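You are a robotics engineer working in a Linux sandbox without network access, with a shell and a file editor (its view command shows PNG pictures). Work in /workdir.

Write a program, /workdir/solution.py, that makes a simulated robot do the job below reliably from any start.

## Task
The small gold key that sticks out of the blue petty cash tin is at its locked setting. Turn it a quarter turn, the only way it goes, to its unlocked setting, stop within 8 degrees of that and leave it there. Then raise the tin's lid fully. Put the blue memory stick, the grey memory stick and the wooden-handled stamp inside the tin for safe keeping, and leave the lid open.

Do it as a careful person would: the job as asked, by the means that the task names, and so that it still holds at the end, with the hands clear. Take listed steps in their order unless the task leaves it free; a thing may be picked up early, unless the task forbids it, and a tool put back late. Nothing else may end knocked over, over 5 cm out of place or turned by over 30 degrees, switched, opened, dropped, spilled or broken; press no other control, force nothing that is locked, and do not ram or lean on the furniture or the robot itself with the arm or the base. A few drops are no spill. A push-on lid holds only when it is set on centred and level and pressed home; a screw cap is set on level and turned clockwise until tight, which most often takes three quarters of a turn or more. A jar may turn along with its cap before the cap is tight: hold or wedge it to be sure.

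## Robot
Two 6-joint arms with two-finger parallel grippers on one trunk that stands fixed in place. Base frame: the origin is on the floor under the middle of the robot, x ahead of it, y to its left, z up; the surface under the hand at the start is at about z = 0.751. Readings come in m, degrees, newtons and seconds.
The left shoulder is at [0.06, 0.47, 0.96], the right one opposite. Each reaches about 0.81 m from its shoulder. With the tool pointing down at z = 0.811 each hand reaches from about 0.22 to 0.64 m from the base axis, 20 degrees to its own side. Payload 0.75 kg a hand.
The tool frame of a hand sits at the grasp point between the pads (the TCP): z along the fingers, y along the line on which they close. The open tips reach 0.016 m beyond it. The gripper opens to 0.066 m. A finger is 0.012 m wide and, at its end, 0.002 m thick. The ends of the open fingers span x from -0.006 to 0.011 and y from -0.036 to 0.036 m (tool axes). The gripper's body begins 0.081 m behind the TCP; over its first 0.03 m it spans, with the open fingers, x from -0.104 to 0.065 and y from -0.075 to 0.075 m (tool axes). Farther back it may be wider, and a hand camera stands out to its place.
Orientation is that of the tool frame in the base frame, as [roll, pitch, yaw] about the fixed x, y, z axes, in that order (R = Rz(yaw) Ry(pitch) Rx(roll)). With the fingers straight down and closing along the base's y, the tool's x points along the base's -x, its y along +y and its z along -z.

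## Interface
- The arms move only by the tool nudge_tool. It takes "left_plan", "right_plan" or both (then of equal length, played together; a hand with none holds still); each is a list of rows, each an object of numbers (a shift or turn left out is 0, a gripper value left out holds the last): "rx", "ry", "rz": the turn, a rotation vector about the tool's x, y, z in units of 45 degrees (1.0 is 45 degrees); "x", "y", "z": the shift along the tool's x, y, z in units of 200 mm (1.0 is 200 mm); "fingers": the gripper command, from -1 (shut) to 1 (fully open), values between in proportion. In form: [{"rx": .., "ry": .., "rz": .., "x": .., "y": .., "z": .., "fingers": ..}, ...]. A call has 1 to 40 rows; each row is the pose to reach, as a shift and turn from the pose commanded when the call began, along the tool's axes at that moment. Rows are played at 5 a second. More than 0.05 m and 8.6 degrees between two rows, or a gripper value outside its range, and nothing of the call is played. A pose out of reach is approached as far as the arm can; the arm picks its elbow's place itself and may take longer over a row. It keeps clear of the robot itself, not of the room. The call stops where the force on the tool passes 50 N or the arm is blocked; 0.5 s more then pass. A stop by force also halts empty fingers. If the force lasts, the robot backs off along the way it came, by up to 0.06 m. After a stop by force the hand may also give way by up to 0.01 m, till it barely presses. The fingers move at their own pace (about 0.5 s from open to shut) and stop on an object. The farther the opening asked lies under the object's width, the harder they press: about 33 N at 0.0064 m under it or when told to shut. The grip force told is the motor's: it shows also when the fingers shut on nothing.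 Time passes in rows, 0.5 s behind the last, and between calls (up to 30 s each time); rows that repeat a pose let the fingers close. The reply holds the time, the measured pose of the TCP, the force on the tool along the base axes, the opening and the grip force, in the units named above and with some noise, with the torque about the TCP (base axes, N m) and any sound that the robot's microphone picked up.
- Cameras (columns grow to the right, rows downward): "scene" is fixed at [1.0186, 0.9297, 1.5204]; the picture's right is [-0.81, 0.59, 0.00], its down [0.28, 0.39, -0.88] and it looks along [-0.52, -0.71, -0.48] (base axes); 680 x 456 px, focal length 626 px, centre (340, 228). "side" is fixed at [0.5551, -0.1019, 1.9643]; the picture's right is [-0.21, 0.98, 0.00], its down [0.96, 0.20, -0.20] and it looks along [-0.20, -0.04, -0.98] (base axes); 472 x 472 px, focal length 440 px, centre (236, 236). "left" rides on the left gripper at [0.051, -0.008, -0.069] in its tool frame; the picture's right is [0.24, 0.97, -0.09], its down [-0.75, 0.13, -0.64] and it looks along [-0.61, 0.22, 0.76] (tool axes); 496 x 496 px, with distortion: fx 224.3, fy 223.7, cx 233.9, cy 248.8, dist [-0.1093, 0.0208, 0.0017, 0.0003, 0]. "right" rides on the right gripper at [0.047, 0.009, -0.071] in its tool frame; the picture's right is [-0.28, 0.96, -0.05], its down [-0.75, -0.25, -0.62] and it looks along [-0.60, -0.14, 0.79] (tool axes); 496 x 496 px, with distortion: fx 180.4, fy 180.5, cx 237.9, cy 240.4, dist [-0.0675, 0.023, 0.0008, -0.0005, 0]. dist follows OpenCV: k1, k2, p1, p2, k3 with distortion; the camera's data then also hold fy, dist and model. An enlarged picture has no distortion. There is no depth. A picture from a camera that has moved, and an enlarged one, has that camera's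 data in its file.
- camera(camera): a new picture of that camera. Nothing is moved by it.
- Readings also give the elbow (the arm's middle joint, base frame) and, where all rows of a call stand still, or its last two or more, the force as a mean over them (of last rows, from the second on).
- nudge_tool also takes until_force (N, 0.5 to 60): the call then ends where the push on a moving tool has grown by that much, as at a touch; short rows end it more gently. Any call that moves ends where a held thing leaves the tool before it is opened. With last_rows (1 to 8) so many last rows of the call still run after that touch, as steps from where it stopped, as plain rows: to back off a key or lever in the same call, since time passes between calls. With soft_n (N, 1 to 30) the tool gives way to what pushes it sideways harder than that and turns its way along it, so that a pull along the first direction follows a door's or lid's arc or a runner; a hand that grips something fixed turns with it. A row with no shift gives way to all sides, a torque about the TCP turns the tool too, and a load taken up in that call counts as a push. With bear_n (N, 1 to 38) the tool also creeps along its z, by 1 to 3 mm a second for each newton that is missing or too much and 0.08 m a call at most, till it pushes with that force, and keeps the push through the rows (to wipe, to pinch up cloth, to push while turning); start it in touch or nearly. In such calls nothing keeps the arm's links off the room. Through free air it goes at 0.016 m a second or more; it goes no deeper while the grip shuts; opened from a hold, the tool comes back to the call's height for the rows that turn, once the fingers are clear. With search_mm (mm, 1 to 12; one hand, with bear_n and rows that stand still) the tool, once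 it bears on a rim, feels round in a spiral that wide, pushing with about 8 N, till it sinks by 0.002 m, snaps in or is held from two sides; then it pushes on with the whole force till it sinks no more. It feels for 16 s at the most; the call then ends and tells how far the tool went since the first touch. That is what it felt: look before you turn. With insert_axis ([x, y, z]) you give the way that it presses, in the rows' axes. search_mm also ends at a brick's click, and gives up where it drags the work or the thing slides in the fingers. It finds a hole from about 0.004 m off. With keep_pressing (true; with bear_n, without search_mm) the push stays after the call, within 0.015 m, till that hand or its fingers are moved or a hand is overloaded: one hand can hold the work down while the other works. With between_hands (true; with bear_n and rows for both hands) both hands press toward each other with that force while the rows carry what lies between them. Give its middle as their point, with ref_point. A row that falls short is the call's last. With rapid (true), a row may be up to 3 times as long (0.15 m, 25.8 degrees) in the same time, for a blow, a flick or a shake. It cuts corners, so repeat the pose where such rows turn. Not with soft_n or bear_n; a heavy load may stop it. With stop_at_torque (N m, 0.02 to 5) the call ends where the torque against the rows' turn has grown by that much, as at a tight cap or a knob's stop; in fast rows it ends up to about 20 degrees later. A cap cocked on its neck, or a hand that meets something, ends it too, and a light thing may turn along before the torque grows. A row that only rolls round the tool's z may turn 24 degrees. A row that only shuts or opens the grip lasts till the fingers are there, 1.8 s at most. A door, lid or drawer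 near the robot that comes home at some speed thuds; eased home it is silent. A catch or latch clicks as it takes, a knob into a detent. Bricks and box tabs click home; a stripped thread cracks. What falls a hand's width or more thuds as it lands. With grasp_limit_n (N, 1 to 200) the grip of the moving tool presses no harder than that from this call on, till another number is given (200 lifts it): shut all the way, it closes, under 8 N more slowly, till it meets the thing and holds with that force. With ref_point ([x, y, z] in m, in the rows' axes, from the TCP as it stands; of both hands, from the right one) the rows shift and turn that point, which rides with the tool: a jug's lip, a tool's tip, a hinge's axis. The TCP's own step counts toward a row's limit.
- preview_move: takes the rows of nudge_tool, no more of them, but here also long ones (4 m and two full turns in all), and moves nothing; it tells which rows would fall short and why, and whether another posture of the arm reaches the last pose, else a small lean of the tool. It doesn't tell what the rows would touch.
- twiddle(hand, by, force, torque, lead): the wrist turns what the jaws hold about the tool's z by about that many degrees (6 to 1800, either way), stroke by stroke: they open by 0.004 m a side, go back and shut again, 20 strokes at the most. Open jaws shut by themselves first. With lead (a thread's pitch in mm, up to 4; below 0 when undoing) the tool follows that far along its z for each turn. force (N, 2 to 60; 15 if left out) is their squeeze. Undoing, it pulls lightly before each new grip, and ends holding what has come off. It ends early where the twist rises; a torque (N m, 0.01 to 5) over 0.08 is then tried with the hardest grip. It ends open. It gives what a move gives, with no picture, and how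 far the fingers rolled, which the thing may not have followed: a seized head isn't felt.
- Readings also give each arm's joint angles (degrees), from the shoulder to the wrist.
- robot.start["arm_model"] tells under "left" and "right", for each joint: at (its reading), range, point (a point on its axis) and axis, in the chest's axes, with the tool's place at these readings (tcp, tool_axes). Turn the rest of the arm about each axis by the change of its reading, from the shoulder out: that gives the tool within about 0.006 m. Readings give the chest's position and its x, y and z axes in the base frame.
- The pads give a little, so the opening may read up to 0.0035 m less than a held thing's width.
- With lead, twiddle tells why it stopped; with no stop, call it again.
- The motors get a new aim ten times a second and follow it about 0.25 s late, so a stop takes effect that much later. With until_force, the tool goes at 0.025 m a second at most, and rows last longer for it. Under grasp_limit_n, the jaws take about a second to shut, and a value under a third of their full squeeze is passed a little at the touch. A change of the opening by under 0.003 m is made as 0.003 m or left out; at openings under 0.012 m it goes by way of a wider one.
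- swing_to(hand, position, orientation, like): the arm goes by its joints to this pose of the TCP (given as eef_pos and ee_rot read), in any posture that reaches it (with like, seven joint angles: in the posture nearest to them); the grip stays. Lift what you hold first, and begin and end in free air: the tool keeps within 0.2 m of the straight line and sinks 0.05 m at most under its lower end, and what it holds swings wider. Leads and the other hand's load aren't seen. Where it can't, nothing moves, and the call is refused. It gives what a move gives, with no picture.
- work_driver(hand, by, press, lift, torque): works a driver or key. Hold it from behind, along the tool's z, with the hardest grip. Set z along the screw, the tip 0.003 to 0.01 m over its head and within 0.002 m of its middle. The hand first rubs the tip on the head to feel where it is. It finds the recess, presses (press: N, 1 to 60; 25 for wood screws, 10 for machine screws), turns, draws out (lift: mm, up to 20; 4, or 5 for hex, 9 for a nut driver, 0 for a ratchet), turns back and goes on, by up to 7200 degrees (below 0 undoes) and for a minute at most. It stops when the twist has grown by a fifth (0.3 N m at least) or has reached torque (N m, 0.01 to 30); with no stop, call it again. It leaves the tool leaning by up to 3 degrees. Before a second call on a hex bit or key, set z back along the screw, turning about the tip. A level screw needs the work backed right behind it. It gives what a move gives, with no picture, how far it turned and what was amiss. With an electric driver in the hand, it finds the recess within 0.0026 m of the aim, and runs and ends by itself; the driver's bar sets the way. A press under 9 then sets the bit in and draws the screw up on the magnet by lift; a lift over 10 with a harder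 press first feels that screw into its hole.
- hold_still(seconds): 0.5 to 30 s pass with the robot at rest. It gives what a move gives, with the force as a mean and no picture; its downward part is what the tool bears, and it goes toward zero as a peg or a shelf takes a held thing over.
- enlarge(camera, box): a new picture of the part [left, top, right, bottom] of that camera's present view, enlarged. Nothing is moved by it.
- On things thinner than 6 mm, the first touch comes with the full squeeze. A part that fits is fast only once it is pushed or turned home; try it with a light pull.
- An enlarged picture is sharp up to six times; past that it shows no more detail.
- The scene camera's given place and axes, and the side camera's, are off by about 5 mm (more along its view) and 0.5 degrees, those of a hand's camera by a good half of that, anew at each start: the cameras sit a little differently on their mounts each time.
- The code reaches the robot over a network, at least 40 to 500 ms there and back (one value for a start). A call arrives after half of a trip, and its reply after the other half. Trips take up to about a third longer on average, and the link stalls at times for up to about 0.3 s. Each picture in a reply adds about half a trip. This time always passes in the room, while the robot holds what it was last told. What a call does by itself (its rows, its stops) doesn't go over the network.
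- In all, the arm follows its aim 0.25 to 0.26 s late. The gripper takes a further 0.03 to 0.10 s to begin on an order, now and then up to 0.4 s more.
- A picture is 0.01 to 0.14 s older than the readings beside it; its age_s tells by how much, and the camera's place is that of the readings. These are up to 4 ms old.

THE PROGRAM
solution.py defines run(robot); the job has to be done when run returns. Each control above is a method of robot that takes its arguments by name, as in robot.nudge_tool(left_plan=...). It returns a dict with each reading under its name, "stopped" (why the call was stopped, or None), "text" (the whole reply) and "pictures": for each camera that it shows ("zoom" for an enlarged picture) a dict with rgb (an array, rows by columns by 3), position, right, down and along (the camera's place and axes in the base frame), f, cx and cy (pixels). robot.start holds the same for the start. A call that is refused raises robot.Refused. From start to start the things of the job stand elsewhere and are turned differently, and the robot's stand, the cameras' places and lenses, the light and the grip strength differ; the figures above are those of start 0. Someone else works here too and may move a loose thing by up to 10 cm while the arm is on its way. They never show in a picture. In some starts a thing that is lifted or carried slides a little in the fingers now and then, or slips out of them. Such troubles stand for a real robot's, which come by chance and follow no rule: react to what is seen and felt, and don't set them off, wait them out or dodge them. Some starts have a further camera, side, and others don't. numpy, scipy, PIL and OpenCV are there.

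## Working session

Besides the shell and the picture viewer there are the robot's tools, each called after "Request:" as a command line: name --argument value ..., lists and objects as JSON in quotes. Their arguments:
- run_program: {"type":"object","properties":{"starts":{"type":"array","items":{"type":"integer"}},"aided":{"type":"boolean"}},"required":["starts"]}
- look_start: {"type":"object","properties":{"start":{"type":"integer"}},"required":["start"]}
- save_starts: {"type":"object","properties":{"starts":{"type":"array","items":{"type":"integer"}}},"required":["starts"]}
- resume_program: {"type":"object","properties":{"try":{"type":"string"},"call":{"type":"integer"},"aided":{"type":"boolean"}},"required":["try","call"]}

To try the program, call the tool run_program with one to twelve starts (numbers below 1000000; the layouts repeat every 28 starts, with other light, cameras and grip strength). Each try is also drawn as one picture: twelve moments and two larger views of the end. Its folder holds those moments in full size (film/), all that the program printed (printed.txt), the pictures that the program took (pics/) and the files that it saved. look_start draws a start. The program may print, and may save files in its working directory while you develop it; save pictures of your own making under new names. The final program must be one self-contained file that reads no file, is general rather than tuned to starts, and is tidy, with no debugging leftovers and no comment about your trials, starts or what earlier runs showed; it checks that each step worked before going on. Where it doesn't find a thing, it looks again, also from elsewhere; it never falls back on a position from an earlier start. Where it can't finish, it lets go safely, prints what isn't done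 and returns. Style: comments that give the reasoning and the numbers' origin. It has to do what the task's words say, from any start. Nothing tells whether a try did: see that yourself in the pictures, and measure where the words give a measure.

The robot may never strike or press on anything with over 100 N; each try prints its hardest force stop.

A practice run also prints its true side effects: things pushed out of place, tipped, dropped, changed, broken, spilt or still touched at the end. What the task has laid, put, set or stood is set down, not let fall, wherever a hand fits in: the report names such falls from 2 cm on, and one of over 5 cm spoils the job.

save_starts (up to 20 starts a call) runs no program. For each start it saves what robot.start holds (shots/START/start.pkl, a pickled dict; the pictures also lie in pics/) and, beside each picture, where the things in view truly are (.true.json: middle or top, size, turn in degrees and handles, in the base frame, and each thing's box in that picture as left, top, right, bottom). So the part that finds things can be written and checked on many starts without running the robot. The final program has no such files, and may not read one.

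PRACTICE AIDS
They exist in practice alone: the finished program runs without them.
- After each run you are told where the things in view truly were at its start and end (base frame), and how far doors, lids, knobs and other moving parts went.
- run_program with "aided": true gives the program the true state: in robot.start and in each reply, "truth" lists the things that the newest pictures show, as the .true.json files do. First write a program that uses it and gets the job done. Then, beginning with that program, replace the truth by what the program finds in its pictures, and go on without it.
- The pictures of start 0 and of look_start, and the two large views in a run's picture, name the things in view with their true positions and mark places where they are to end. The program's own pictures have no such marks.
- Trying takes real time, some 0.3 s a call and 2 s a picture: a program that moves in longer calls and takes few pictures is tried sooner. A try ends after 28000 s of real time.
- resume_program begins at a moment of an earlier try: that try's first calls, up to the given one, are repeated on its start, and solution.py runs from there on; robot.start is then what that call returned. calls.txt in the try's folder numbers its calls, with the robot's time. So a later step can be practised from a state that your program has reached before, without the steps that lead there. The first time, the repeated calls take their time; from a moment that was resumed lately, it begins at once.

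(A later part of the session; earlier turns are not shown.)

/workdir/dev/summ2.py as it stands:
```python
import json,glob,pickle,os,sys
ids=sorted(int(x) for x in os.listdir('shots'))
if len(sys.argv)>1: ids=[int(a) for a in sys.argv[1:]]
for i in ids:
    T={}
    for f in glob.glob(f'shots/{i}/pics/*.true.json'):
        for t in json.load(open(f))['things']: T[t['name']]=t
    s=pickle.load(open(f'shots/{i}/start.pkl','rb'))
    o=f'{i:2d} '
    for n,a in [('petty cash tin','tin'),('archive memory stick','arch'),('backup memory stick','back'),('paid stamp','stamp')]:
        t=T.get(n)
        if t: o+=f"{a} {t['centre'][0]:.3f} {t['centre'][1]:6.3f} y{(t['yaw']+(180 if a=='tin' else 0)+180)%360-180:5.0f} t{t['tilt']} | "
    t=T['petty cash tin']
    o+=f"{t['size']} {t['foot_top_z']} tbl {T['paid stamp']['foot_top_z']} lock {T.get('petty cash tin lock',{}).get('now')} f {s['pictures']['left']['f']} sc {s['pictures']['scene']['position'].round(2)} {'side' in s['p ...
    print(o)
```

View /workdir/dev/v.png

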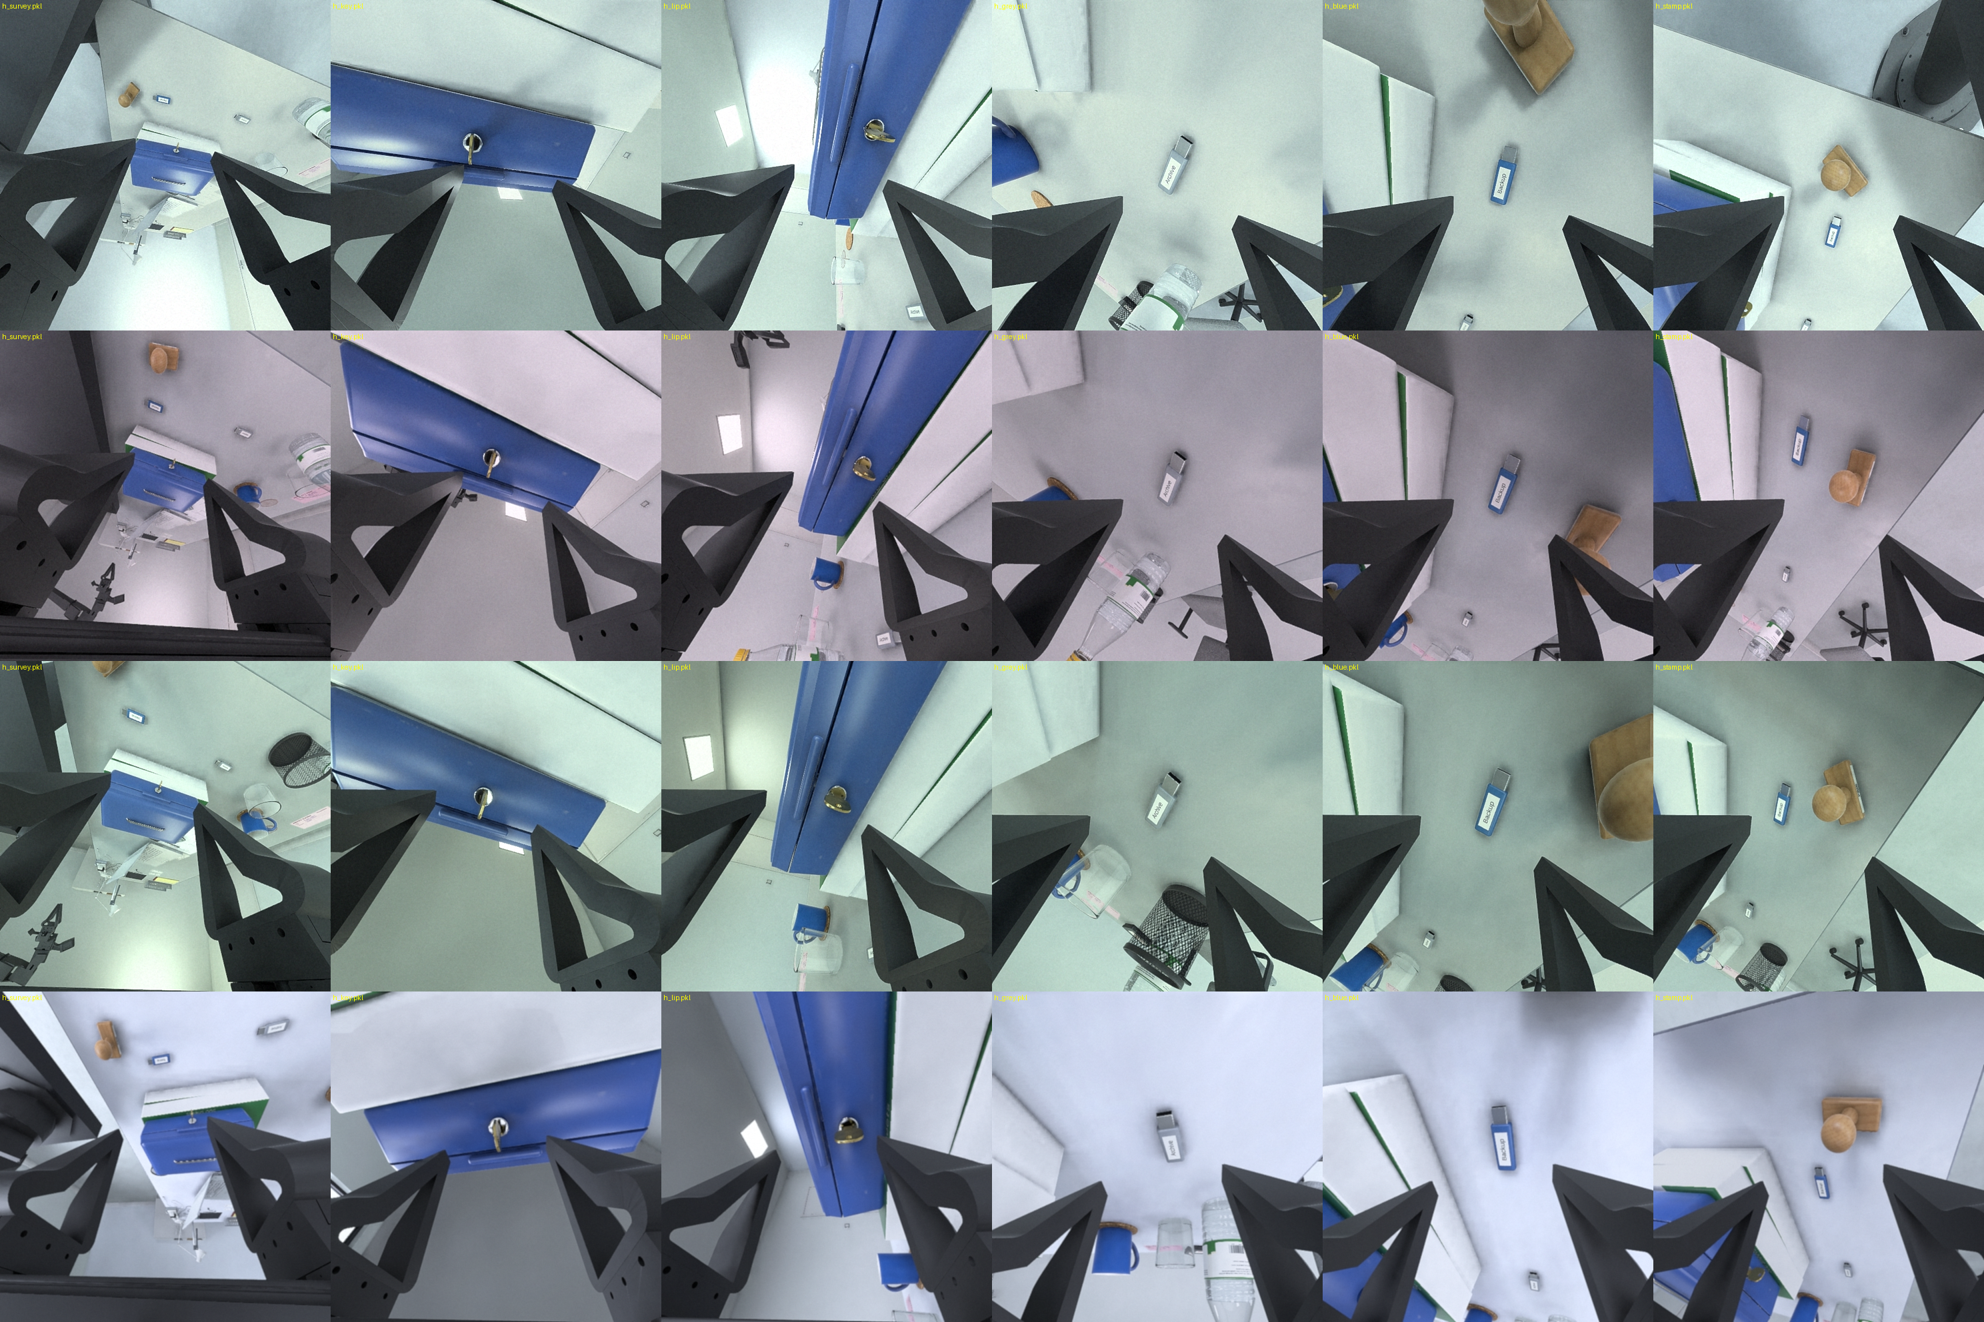

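```bash
cd /workdir; ls; ls dev runs; cat dev/lib1.py
```

```text
dev
pics
runs
shots
solution.py
start0
dev:
an3.py
an4.py
e1.py
e2.py
e3.py
e4.py
e5.py
e6.py
e7.py
lib0.py
lib1.py
m0.png
m1.png
mont.py
summ.py
summ2.py
v.png

runs:
003_start0
004_start0
005_start0
005_start31
006_start0
007_start23
007_start9
008_start0
009_start32
009_start33
009_start35
009_start40
009_start41
009_start43
009_start45
009_start46
009_start48
009_start51
009_start54
009_start55
import numpy as np, cv2, pickle, json, warnings
warnings.filterwarnings('ignore')
from scipy.spatial.transform import Rotation as Rot
np.set_printoptions(precision=4, suppress=True, linewidth=200)
UP = np.array([0, 0, 1.0])
def unit(v):
    v = np.asarray(v, float); return v / np.linalg.norm(v)
def rot(axis, deg):
    return Rot.from_rotvec(unit(axis) * np.radians(deg)).as_matrix()
def rotvec(R):
    return np.degrees(Rot.from_matrix(R).as_rotvec())
def frame(z, x):
    z = unit(z); x = unit(np.asarray(x, float) - z * np.dot(x, z))
    return np.column_stack([x, np.cross(z, x), z])
def project(pic, P):
    d = np.asarray(P, float) - pic['position']
    x, y = d @ pic['right'] / (d @ pic['along']), d @ pic['down'] / (d @ pic['along'])
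    if pic.get('dist') is not None:
        k1,k2,p1,p2,k3 = pic['dist']; r2=x*x+y*y; g=1+k1*r2+k2*r2*r2+k3*r2**3
        x,y = x*g+2*p1*x*y+p2*(r2+2*x*x), y*g+p1*(r2+2*y*y)+2*p2*x*y
    return np.stack([pic['cx'] + pic['f'] * x, pic['cy'] + pic.get('fy', pic['f']) * y], -1)
J6 = [0, 1, 3, 4, 5, 6]
SAG = np.array([0, 0.155, 0.10, 0.46, 0.6, 0])
FRIC = np.array([0.17, 0.64, 0.45, 0.2, 0.3, 0.2])
FRICG = np.array([0, 0.055, 0, 0.04, 0, 0])
LOG = []
class Arm:
    def __init__(s, robot, side):
        s.robot, s.side = robot, side
        s.truth = {}
        m = robot.start['arm_model'][side]
        c = np.array([0, 0, 0.96])
        s.at = np.array(m['at'])[J6]; s.range = np.array(m['range'])[J6]
        s.pt = np.array(m['point'])[J6] + c; s.ax = np.array([unit(m['axis'][j]) for j in J6])
        s.tcp = np.array(m['tcp']) + c
        U, _, V = np.linalg.svd(np.array(m['tool_axes']).T); s.R0 = U @ V
        s.take(robot.start)
        s.cp, s.cR = s.p.copy(), s.R.copy()
        s.gp, s.gR = s.p.copy(), s.R.copy()
    def fk(s, q, full=False):
        R, t = np.eye(3), np.zeros(3); pts, axs = [], []
        for a, p, d in zip(s.ax, s.pt, np.radians(q - s.at)):
            pts.append(R @ p + t); axs.append(R @ a)
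            Q = cv2.Rodrigues(a * d)[0]
            t = t + R @ (p - Q @ p); R = R @ Q
        if full: return R @ s.tcp + t, R @ s.R0, np.array(pts), np.array(axs)
        return R @ s.tcp + t, R @ s.R0
    def ik(s, p, R, q):
        q = np.array(q, float)
        for i in range(50):
            P, Q, pts, axs = s.fk(q, True)
            e = np.r_[p - P, 0.2 * Rot.from_matrix(R @ Q.T).as_rotvec()]
            if np.linalg.norm(e) < 1e-6: break
            J = np.vstack([np.cross(axs, P - pts).T, 0.2 * axs.T])
            d = np.linalg.solve(J.T @ J + 1e-5 * np.eye(6), J.T @ e)
            q += np.degrees(d * min(1, 0.3 / np.abs(d).max()))
        return q
    def grav(s, q):
        P, R, pts, axs = s.fk(q, True)
        ms = [(0.85, pts[2], 2), (0.6, pts[4], 3), (0.9, P - 0.10 * R[:, 2], 6)]
        return np.array([sum(9.81 * m * np.cross(c - pts[j], UP) @ axs[j] for m, c, k in ms if j < k) for j in range(6)])
    def take(s, r):
        s.r = r
        g = lambda k: r[s.side + '_' + k]
        if s.side + '_eef_pos' in r:
            s.p = np.array(g('eef_pos')); s.R = Rot.from_euler('xyz', g('ee_rot'), degrees=True).as_matrix()
            s.q = s.ik(s.p, s.R, np.array(g('joint angles'))[J6]); s.F = np.array(g('wrist_force')); s.T = np.array(g('torque')); s.w = g('grip_width'); s.gf = g('finger_force')
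        for t in r.get('truth', []) or []:
            s.truth[t['name']] = t
        return r
    def show(s, tag=''):
        print(f"[{tag}] t={s.r.get('t')} p={s.p} err_mm={((s.p-s.gp)*1000).round(1)} errR={rotvec(s.gR.T@s.R).round(1)} q={s.q.round(0)} F={s.F} T={s.T} w={s.w} gf={s.gf} stop={s.r['stopped']}", [l for l in s.r['text'].split('\n') if not l.startswith(('left','right','chest','t:'))])
    def play(s, poses, width=None, extra=0, **kw):
        rows = []; q = s.q; q0 = q
        for p, R in poses:
            qn = s.ik(p, R, q); way = np.clip((qn - q) / 0.08, -1, 1); q = qn
            G = s.grav(q)
            qc = q + SAG * G + (FRIC + FRICG * abs(G)) * way + extra
            P, Q = s.fk(qc)
            d = s.cR.T @ (P - s.cp) / 0.2; w = rotvec(s.cR.T @ Q) / 45
            row = dict(x=d[0], y=d[1], z=d[2], rx=w[0], ry=w[1], rz=w[2])
            if width is not None: row['fingers'] = np.clip(width / 0.033 - 1, -1, 1)
            rows.append({k: float(v) for k, v in row.items()})
        r = s.take(s.robot.nudge_tool(**{s.side + '_plan': rows}, **kw))
        s.gp, s.gR = poses[-1]
        if r['stopped']: s.cp, s.cR = s.p.copy(), s.R.copy(); s.gp, s.gR = s.p, s.R
        else: s.cp, s.cR = P, Q
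        LOG.append(dict(q0=q0, qd=q, qc=qc, qm=s.q, way=way, G=G, stopped=r['stopped'], n=len(rows)))
        return r
    def move(s, p=None, R=None, step=0.02, turn=5, width=None, **kw):
        p = s.gp if p is None else np.asarray(p, float); R = s.gR if R is None else R
        w = rotvec(s.R.T @ R)
        n = int(max(1, np.ceil(np.linalg.norm(p - s.p) / step), np.ceil(np.linalg.norm(w) / turn)))
        poses = [(s.p + (p - s.p) * k / n, s.R @ Rot.from_rotvec(np.radians(w) * k / n).as_matrix()) for k in range(1, n + 1)]
        for i in range(0, len(poses), 40):
            r = s.play(poses[i:i + 40], width, **kw)
            if r['stopped']: break
        return r
    def grip(s, width, **kw):
        return s.take(s.robot.nudge_tool(**{s.side + '_plan': [{'fingers': float(np.clip(width / 0.033 - 1, -1, 1))}]}, **kw))
    def swing(s, p, R, like=None):
        kw = {} if like is None else dict(like=[float(v) for v in like])
        r = s.take(s.robot.swing_to(hand=s.side, position=[float(v) for v in p], orientation=[float(v) for v in Rot.from_matrix(R).as_euler('xyz', degrees=True)], **kw))
        s.cp, s.cR = np.array(p, float), R.copy(); s.gp, s.gR = s.cp, s.cR
        return r
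    def snap(s, cam, name, box=None):
        r = s.robot.camera(camera=cam) if box is None else s.robot.enlarge(camera=cam, box=[int(b) for b in box])
        s.take(r)
        pic = r['pictures']['zoom' if box is not None else cam]
        pickle.dump(dict(pic=pic, p=s.p, R=s.R, q=s.q, w=s.w, truth=dict(s.truth), now=r.get('truth'), cam=cam), open(name + '.pkl', 'wb'))
        return pic
    def zoom(s, name, P, h, cam='scene'):
        u, v = project(s.robot.start['pictures'][cam], P)
        pic = s.snap(cam, name, [u - h, v - h, u + h, v + h]); T = s.truth
        print(name, 'lock', T['petty cash tin lock']['now'], 'lid', T['petty cash tin lid']['now'], 'tin', T['petty cash tin']['centre'], T['petty cash tin']['yaw'], T['petty cash tin']['tilt'])
import builtins
_f = None
def print(*a, **k):
    global _f
    if _f is None: _f = open('log.txt', 'w')
    builtins.print(*a, **k, file=_f, flush=True)
```

```bash
cd /workdir; cat dev/e7.py; echo ------; cat dev/e6.py; nproc; free -g
```

```text
def run(robot):
    T0 = {t['name']: t for t in robot.start['truth']}
    side = 'left' if T0['petty cash tin']['centre'][1] > -0.25 else 'right'
    a = Arm(robot, side); T = a.truth
    c = np.array(T['petty cash tin']['centre']); ax = unit(T['petty cash tin lid']['axis']); n = np.cross(UP, ax)
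    key = c + 0.0913 * n + 0.0065 * UP
    def zoom(name, P, h, cam='scene'):
        if cam not in robot.start['pictures']: return
        pic = robot.start['pictures'][cam]
        u, v = project(pic, P); h = h * pic['f'] / ((P - pic['position']) @ pic['along']); H, W = pic['rgb'].shape[:2]
        try: a.snap(cam, name, [max(0, u - h), max(0, v - h * H / W), min(W, u + h), min(H, v + h * H / W)])
        except robot.Refused as e: print(name, e)
    zoom('s_tin', c + UP * 0.01, 0.19); zoom('t_tin', c, 0.19, 'side')
    zoom('s_front', c + n * 0.19 - UP * 0.12, 0.36); zoom('t_front', c + n * 0.19 - UP * 0.12, 0.36, 'side')
    R = frame(-n, -UP); R1 = rot(n, 90) @ R
    a.swing(a.p, a.R)
    a.snap(side, 'h_start', [0, 0, 496, 496])
    a.move(c + n * 0.24 - ax * 0.03 + UP * 0.2, rot(ax, 75) @ R); a.show('survey')
    a.snap(side, 'h_survey', [0, 0, 496, 496])
    a.move(key + n * 0.07 + UP * 0.06, rot(ax, 20) @ R); a.show('pre')
    a.snap(side, 'h_pre', [0, 0, 496, 496])
    a.move(key + n * 0.065, R); a.move(key + n * 0.05, R); a.show('key')
    a.snap(side, 'h_key', [30, 0, 460, 430])
    a.move(key + n * 0.05 + UP * 0.013, R1); a.show('lip')
    a.snap(side, 'h_lip', [30, 0, 460, 430])
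    a.move(key + n * 0.07 + UP * 0.15, rot(ax, 40) @ R1)
    sh = np.array([0.06, 0.47 if side == 'left' else -0.47, 0])
    for name, tag in [('archive memory stick', 'grey'), ('backup memory stick', 'blue'), ('paid stamp', 'stamp')]:
        P = np.array(T[name]['centre']); P[2] = T[name]['foot_top_z'][1]
        out = unit((P - sh) * [1, 1, 0])
        z = unit(-UP + out * (0.62 if tag == 'grey' else 0.1) - n * (0.1 if tag == 'grey' else 0.3))
        Q = frame(z, -ax)
        a.move(P - z * 0.09 + UP * 0.13, Q); a.move(P - z * 0.09, Q); a.show(tag)
        a.snap(side, 'h_' + tag, [60, 0, 420, 360])
        a.move(P - z * 0.09 + UP * 0.13, Q)
    pickle.dump(LOG, open('log.pkl', 'wb')); pickle.dump(robot.start, open('start.pkl', 'wb'))
------
def run(robot):
    a = Arm(robot, 'left')
    T = a.truth
    n = unit(T['petty cash tin lock']['axis']); key = np.array(T['petty cash tin lock']['pivot']) + 0.021 * n
    piv = np.array(T['petty cash tin lid']['pivot']); ax = unit(T['petty cash tin lid']['axis'])
    c = np.array(T['petty cash tin']['centre'])
    R = frame(-n, -UP)
    Rl = frame(-n * np.cos(np.radians(55)) - UP * np.sin(np.radians(55)), -UP)
    a.swing(key + n * 0.13 + UP * 0.10, Rl); a.show('swing')
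    a.move(key + n * 0.06, R); a.show('pre')
    a.move(key + n * 0.016, step=0.008, width=0.03); a.show('at')
    a.grip(0, grasp_limit_n=25); a.show('shut')
    p = a.p.copy()
    for d in (1, 2, 3, 4, -1.5):
        a.move(p + n * d / 1000); a.move(); a.show('pull%.1f' % d)
        for k in (15, 22, 30):
            a.move(R=rot(n, k) @ R); a.show('turn')
        a.zoom('zp%d' % d, key, 38); print(T['petty cash key'], T['petty cash tin lock']['pivot'])
        if T['petty cash tin lock']['now'] > 3: a.move(R=rot(n, -12) @ R)
        a.move(R=R)
        a.zoom('zq%d' % d, key, 38)
    a.move(R=rot(n, 106) @ R); a.show('turn')
    a.zoom('zt', key, 38)
    R1 = rot(n, 90) @ R
    a.grip(0.016); a.show('open')
    piv = np.array(T['petty cash tin lid']['pivot']); key = np.array(T['petty cash tin lock']['pivot']) + 0.021 * n
    a.move(key + n * 0.05, step=0.01); a.show('back')
    a.move(key + n * 0.05 + UP * 0.013 - ax * 0.015, R1, width=0); a.show('up')
    a.snap('left', 'h5z', [0, 0, 420, 420])
    p0 = key + n * 0.007 + UP * 0.013 - ax * 0.015
    a.move(p0, step=0.008); a.show('under')
    a.snap('left', 'h6z', [100, 80, 340, 320])
    def at(deg):
        r = np.interp(deg, [0, 60, 105], [0.1685, 0.166, 0.162]); up = np.interp(deg, [0, 5], [-0.007, 0.002])
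        Q = rot(UP, np.interp(deg, [50, 105], [0, 32])) @ rot(ax, np.interp(deg, [5, 40, 60, 105], [0, 20, 20, 18])) @ R1
        return piv - 0.015 * ax + rot(ax, deg) @ (r * n + up * UP) - Q[:, 2] * 0.016, Q
    a.play([at(d) for d in np.arange(0, 31, 2)]); a.show('lift')
    a.zoom('z30', c + UP * 0.08, 90)
    a.snap('left', 'h30z', [100, 80, 340, 320])
    a.play([at(d) for d in np.arange(32, 61, 2)]); a.show('lift')
    a.zoom('z60', c + UP * 0.08, 90)
    a.snap('left', 'h60z', [100, 80, 340, 320])
    for d in range(70, 111, 10):
        a.play([at(d - k) for k in (8, 6, 4, 2, 0)]); a.show('lift%d' % d)
        a.zoom('z%d' % d, c + UP * 0.08, 90)
        a.snap('left', 'h%dz' % d, [100, 80, 340, 320])
    a.move(a.p - a.R[:, 2] * 0.03 + UP * 0.02); a.show('off')
    a.move(key + n * 0.05 + UP * 0.19, R1)
    a.move(key + n * 0.15 + UP * 0.17, Rl, width=0.066)
    a.zoom('open_scene', c + UP * 0.07, 90); a.zoom('open_side', c - n * 0.03, 100, 'side')
    a.snap('left', 'h8z', [0, 0, 420, 420])
    pickle.dump(LOG, open('log.pkl', 'wb'))
2
               total        used        free      shared  buff/cache   available
Mem:               3           0           3           0           0           3
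Swap:              0           0           0
```

```bash
cd /workdir; cat dev/mont.py; python3 dev/mont.py dev/m0.png 3 runs/009_start32/{s_tin,h_survey,h_pre,h_key,h_lip,h_start}.pkl; python3 dev/summ2.py | head -80
```

```text
import sys,pickle,numpy as np
from PIL import Image, ImageDraw
out,cols=sys.argv[1],int(sys.argv[2])
ims=[]
for f in sys.argv[3:]:
    im=Image.fromarray(pickle.load(open(f,'rb'))['pic']['rgb']) if f.endswith('pkl') else Image.open(f).convert('RGB')
    ImageDraw.Draw(im).text((3,3),f.split('/')[-1],fill=(255,255,0))
    ims.append(im)
w=max(i.width for i in ims);h=max(i.height for i in ims)
W=Image.new('RGB',(cols*w,-(-len(ims)//cols)*h))
for j,i in enumerate(ims): W.paste(i,((j%cols)*w,(j//cols)*h))
W.save(out)
 0 tin 0.535  0.017 y    6 t0 | arch 0.678  0.212 y   91 t90 | back 0.429  0.224 y   93 t90 | stamp 0.303  0.220 y   86 t0 | [0.25, 0.168, 0.053] [0.855, 0.908] tbl [0.751, 0.829] lock 0.0 f 224.3 sc [1.02 0.93 1.52] True
 1 tin 0.516 -0.011 y    3 t0 | arch 0.685  0.189 y   92 t90 | back 0.410  0.175 y   91 t90 | stamp 0.331  0.243 y -130 t0 | [0.25, 0.168, 0.053] [0.855, 0.908] tbl [0.751, 0.829] lock 0.0 f 232.2 sc [1.17 0.82 1.48] True
 2 tin 0.496  0.005 y    9 t0 | arch 0.674  0.212 y  100 t90 | back 0.394  0.199 y  100 t90 | stamp 0.292  0.097 y -113 t0 | [0.25, 0.168, 0.053] [0.859, 0.912] tbl [0.755, 0.833] lock 0.0 f 213.9 sc [1.15 0.86 1.48] True
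 3 tin 0.483 -0.015 y   -5 t0 | arch 0.671  0.159 y   83 t90 | back 0.396  0.155 y   82 t90 | stamp 0.282  0.218 y  108 t0 | [0.25, 0.168, 0.053] [0.848, 0.901] tbl [0.744, 0.822] lock 0.0 f 200.2 sc [0.67 0.7  1.4 ] True
 4 tin 0.543  0.132 y   44 t0 | arch 0.574  0.389 y  127 t90 | back 0.377  0.200 y  135 t90 | stamp 0.313  0.130 y  101 t0 | [0.25, 0.168, 0.053] [0.852, 0.905] tbl [0.748, 0.826] lock 0.0 f 269.3 sc [0.25 0.87 1.39] True
 5 tin 0.510  0.076 y   -5 t0 | arch 0.680  0.233 y   84 t90 | back 0.415  0.241 y   83 t90 | stamp 0.328  0.358 y -164 t0 | [0.25, 0.168, 0.053] [0.849, 0.902] tbl [0.745, 0.823] lock 0.0 f 258.3 sc [0.04 0.8  1.21] True
 6 tin 0.469 -0.026 y    5 t0 | arch 0.649  0.160 y   86 t90 | back 0.391  0.168 y   91 t90 | stamp 0.271  0.179 y  -94 t0 | [0.25, 0.168, 0.053] [0.848, 0.901] tbl [0.744, 0.822] lock 0.0 f 203.3 sc [0.82 1.05 1.28] True
 7 tin 0.408 -0.029 y   -3 t0 | arch 0.591  0.155 y   91 t90 | back 0.314  0.128 y   90 t90 | stamp 0.321  0.222 y -170 t0 | [0.25, 0.168, 0.053] [0.846, 0.899] tbl [0.742, 0.82] lock 0.0 f 222.6 sc [0.89 1.06 1.32] True
 8 tin 0.475 -0.025 y   -2 t0 | arch 0.652  0.122 y   91 t90 | back 0.370  0.161 y   85 t90 | stamp 0.313  0.235 y  -57 t0 | [0.25, 0.168, 0.053] [0.845, 0.898] tbl [0.741, 0.819] lock 0.0 f 215.3 sc [0.47 0.78 1.22] True
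 9 tin 0.442 -0.011 y    3 t0 | arch 0.606  0.174 y   92 t90 | back 0.355  0.141 y   93 t90 | stamp 0.304  0.214 y  108 t0 | [0.25, 0.168, 0.053] [0.846, 0.899] tbl [0.742, 0.82] lock 0.0 f 223.6 sc [0.81 0.67 1.18] True
10 tin 0.487 -0.050 y   -6 t0 | arch 0.650  0.137 y   95 t90 | back 0.402  0.119 y   86 t90 | stamp 0.354  0.209 y   55 t0 | [0.25, 0.168, 0.053] [0.856, 0.909] tbl [0.752, 0.83] lock 0.0 f 220.5 sc [0.42 0.73 1.34] True
11 tin 0.513  0.011 y    2 t0 | arch 0.690  0.196 y   93 t90 | back 0.409  0.170 y   95 t90 | stamp 0.394  0.252 y  -56 t0 | [0.25, 0.168, 0.053] [0.856, 0.909] tbl [0.752, 0.83] lock 0.0 f 217.9 sc [1.1  0.52 1.23] True
12 tin 0.462  0.305 y   44 t0 | arch 0.492  0.542 y  123 t90 | back 0.283  0.383 y  130 t90 | stamp 0.232  0.331 y  -33 t0 | [0.25, 0.168, 0.053] [0.849, 0.902] tbl [0.745, 0.823] lock 0.0 f 231.7 sc [0.12 1.29 1.55] True
13 tin 0.404 -0.074 y   -4 t0 | arch 0.629  0.105 y   88 t90 | back 0.318  0.102 y   84 t90 | stamp 0.317  0.167 y   91 t0 | [0.25, 0.168, 0.053] [0.856, 0.909] tbl [0.752, 0.83] lock None f 250.8 sc [1.26 1.22 1.33] True
14 tin 0.546  0.032 y    2 t0 | arch 0.674  0.204 y   92 t90 | back 0.408  0.184 y   91 t90 | stamp 0.334  0.037 y  -59 t0 | [0.25, 0.168, 0.053] [0.85, 0.903] tbl [0.746, 0.824] lock 0.0 f 197.5 sc [0.83 0.66 1.35] True
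15 tin 0.466 -0.033 y    1 t0 | arch 0.647  0.130 y   85 t90 | back 0.368  0.129 y   90 t90 | stamp 0.401  0.188 y  136 t0 | [0.25, 0.168, 0.053] [0.846, 0.899] tbl [0.742, 0.82] lock 0.0 f 230.5 sc [0.75 0.76 1.26] True
16 tin 0.488  0.009 y    4 t0 | arch 0.649  0.183 y   95 t90 | back 0.406  0.170 y   94 t90 | stamp 0.311  0.247 y  -73 t0 | [0.25, 0.168, 0.053] [0.853, 0.906] tbl [0.749, 0.827] lock 0.0 f 216.3 sc [0.84 0.69 1.19] True
17 tin 0.520 -0.001 y    9 t0 | arch 0.699  0.200 y  100 t90 | back 0.397  0.161 y   99 t90 | stamp 0.315  0.114 y   -1 t0 | [0.25, 0.168, 0.053] [0.846, 0.899] tbl [0.742, 0.82] lock 0.0 f 209.4 sc [0.72 0.71 1.39] True
18 tin 0.520 -0.422 y   -4 t0 | arch 0.697 -0.294 y   89 t90 | back 0.447 -0.249 y   85 t90 | stamp 0.371 -0.281 y -124 t0 | [0.25, 0.168, 0.053] [0.859, 0.912] tbl [0.755, 0.833] lock 0.0 f 205.6 sc [1.15 0.6  1.37] True
19 tin 0.472 -0.005 y  -10 t0 | arch 0.654  0.128 y   85 t90 | back 0.344  0.163 y   85 t90 | stamp 0.330  0.229 y  -82 t0 | [0.25, 0.168, 0.053] [0.849, 0.902] tbl [0.745, 0.823] lock 0.0 f 215.6 sc [0.81 0.66 1.24] True
20 tin 0.532  0.045 y    1 t0 | arch 0.664  0.256 y   96 t90 | back 0.417  0.242 y   97 t90 | stamp 0.329  0.313 y   58 t0 | [0.25, 0.168, 0.053] [0.858, 0.911] tbl [0.754, 0.832] lock 0.0 f 227.0 sc [0.23 1.15 1.43] True
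21 tin 0.503  0.017 y   -3 t0 | arch 0.698  0.201 y   82 t90 | back 0.425  0.208 y   86 t90 | stamp 0.302  0.320 y  -98 t0 | [0.25, 0.168, 0.053] [0.849, 0.902] tbl [0.745, 0.823] lock 0.0 f 182.3 sc [0.22 0.83 1.32] True
22 tin 0.482  0.003 y   -9 t0 | arch 0.657  0.149 y   91 t90 | back 0.387  0.142 y   80 t90 | stamp 0.336  0.257 y   23 t0 | [0.25, 0.168, 0.053] [0.851, 0.904] tbl [0.747, 0.825] lock 0.0 f 231.2 sc [0.11 0.76 1.21] True
23 tin 0.482  0.050 y    6 t0 | arch 0.638  0.209 y   93 t90 | back 0.360  0.204 y   97 t90 | stamp 0.299  0.275 y -129 t0 | [0.25, 0.168, 0.053] [0.859, 0.912] tbl [0.755, 0.833] lock 0.0 f 192.6 sc [0.62 0.77 1.27] True
24 tin 0.492 -0.001 y    0 t0 | arch 0.657  0.140 y   95 t90 | back 0.405  0.133 y   95 t90 | stamp 0.295  0.083 y   79 t0 | [0.25, 0.168, 0.053] [0.85, 0.903] tbl [0.746, 0.824] lock 0.0 f 255.2 sc [0.98 0.93 1.37] True
25 tin 0.497 -0.047 y    3 t0 | arch 0.637  0.134 y   95 t90 | back 0.401  0.114 y   93 t90 | stamp 0.291  0.227 y   -4 t0 | [0.25, 0.168, 0.053] [0.85, 0.903] tbl [0.746, 0.824] lock 0.0 f 207.2 sc [0.21 0.73 1.33] True
26 tin 0.511  0.012 y   -2 t0 | arch 0.676  0.185 y   93 t90 | back 0.415  0.162 y   97 t90 | stamp 0.294  0.041 y  -96 t0 | [0.25, 0.168, 0.053] [0.852, 0.905] tbl [0.748, 0.826] lock 0.0 f 221.3 sc [0.88 0.67 1.19] True
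27 tin 0.486 -0.615 y    0 t0 | arch 0.665 -0.432 y   91 t90 | back 0.421 -0.445 y   88 t90 | stamp 0.327 -0.388 y   83 t0 | [0.25, 0.168, 0.053] [0.863, 0.916] tbl [0.759, 0.837] lock 0.0 f 189.9 sc [1.31 0.98 1.27] True
```

View /workdir/start0/pics/000_scene.png

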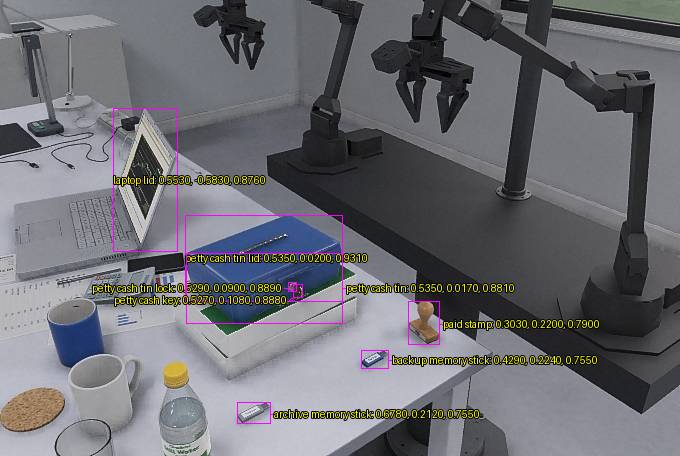

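View /workdir/dev/m0.png

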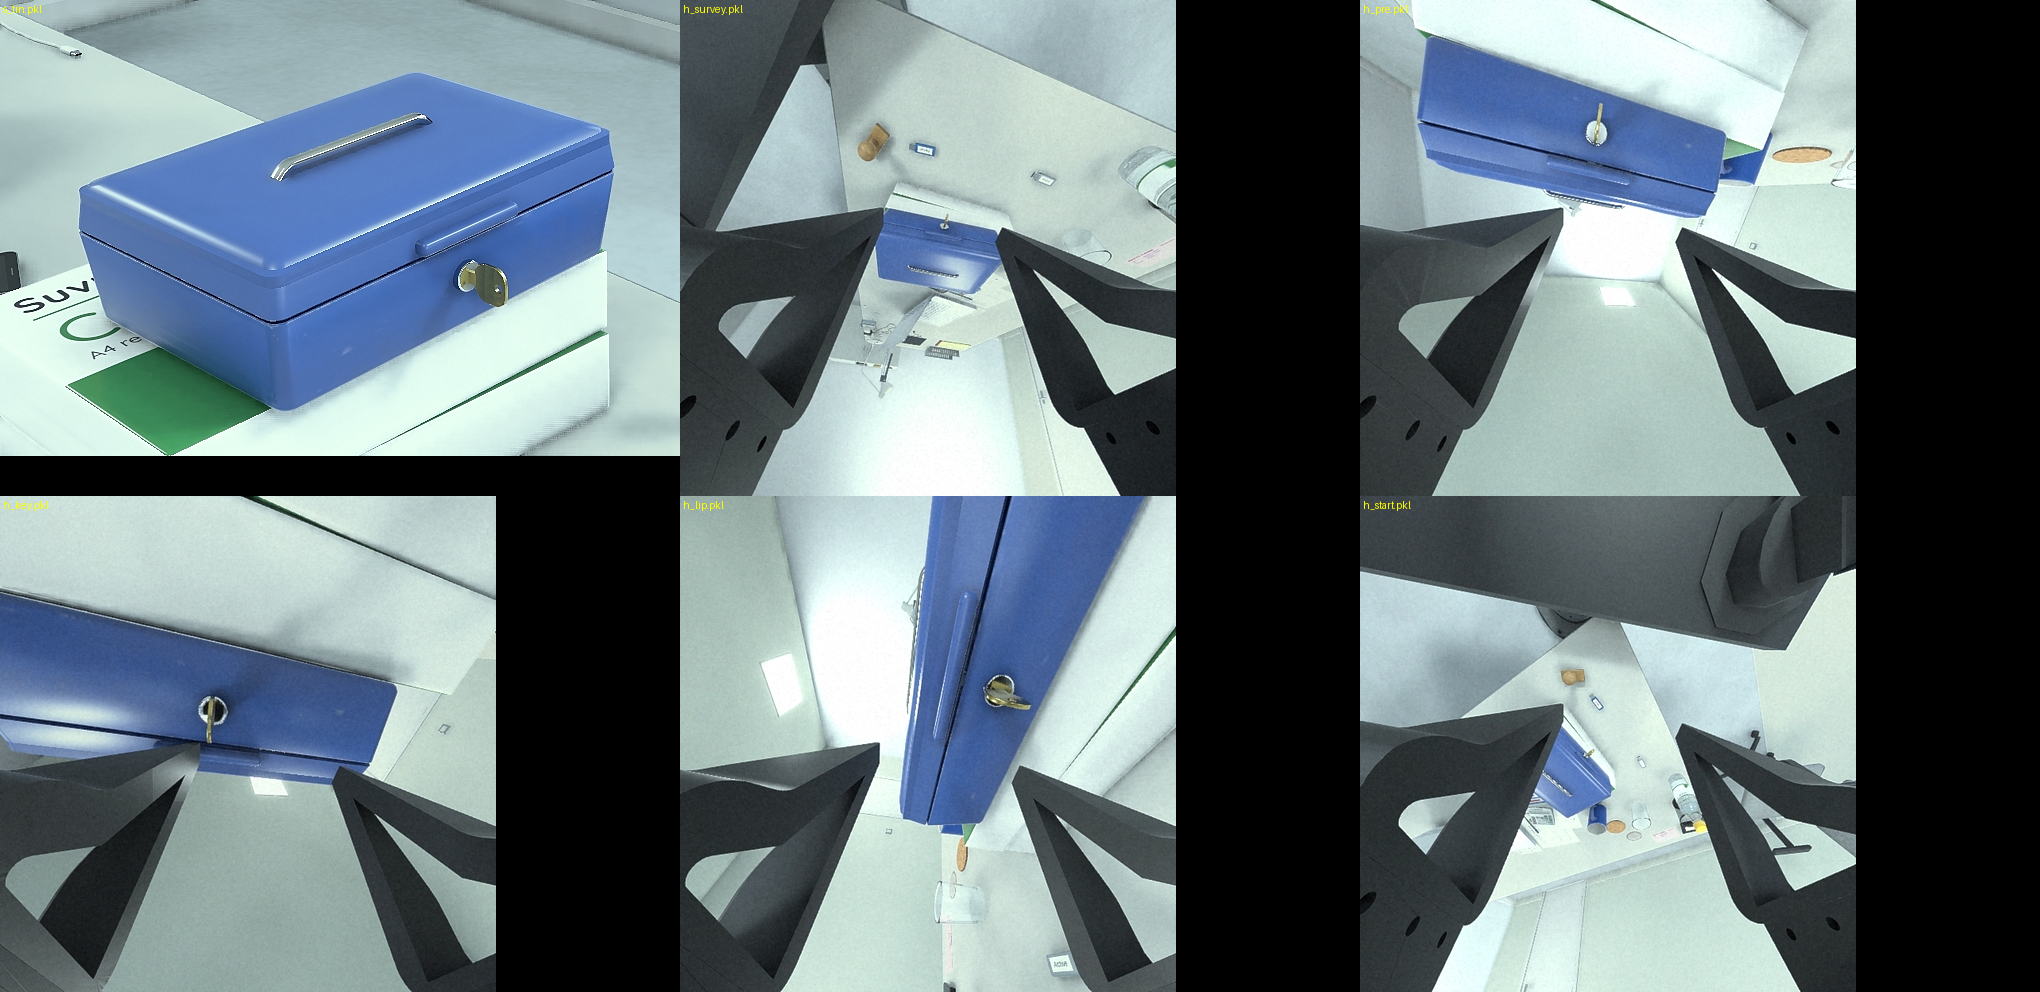

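```bash
cd /workdir; python3 dev/mont.py dev/m1.png 3 runs/009_start32/{s_front,h_grey,h_blue,h_stamp}.pkl runs/008_start0/{open_scene,h8z}.pkl; cat shots/0/pics/*scene.true.json | head -c 5000
```

```text
{"time_s": 0.0, "things": [{"name": "petty cash tin lock", "centre": [0.529, 0.09, 0.889], "moves": "turns", "axis": [-0.1, 1.0, 0.0], "pivot": [0.529, 0.087, 0.888], "now": 0.0, "shut_open": [0.0, 90.0], "box": [288, 282, 296, 291]}, {"name": "petty cash tin lid", "centre": [0.535, 0.02, 0.931], "handles": [[0.527, 0.104, 0.915]], "moves": "turns", "axis": [1.0, 0.1, 0.0], "pivot": [0.544, -0.069, 0.909], "now": -0.0, "shut_open": [0.0, 105.0], "box": [185, 215, 342, 301]}, {"name": "backup memory stick", "centre": [0.429, 0.224, 0.755], "size": [0.018, 0.008, 0.054], "yaw": 93.0, "tilt": 90, "foot_top_z": [0.751, 0.759], "box": [361, 350, 388, 368]}, {"name": "archive memory stick", "centre": [0.678, 0.212, 0.755], "size": [0.018, 0.008, 0.054], "yaw": 91.0, "tilt": 90, "foot_top_z": [0.751, 0.759], "box": [237, 402, 270, 423]}, {"name": "petty cash tin", "centre": [0.535, 0.017, 0.881], "size": [0.25, 0.168, 0.053], "yaw": -174.0, "tilt": 0, "foot_top_z": [0.855, 0.908], "box": [186, 253, 342, 323]}, {"name": "paid stamp", "centre": [0.303, 0.22, 0.79], "size": [0.062, 0.032, 0.078], "yaw": 86.0, "tilt": 0, "foot_top_z": [0.751, 0.829], "handles": [[0.303, 0.22, 0.812]], "box": [408, 301, 439, 344]}, {"name": "petty cash key", "centre": [0.527, 0.108, 0.888], "size": [0.002, 0.022, 0.042], "yaw": -174.0, "tilt": 90, "foot_top_z": [0.877, 0.899], "box": [293, 284, 302, 297]}, {"name": "laptop lid", "centre": [0.553, -0.583, 0.876], "handles": [[0.498, -0.573, 0.989]], "moves": "turns", "axis": [-0.18, -0.98, 0.0], "pivot": [0.619, -0.596, 0.766], "now": 116.3, "shut_open":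 [0.0, 116.0], "box": [113, 108, 177, 251]}]}
```

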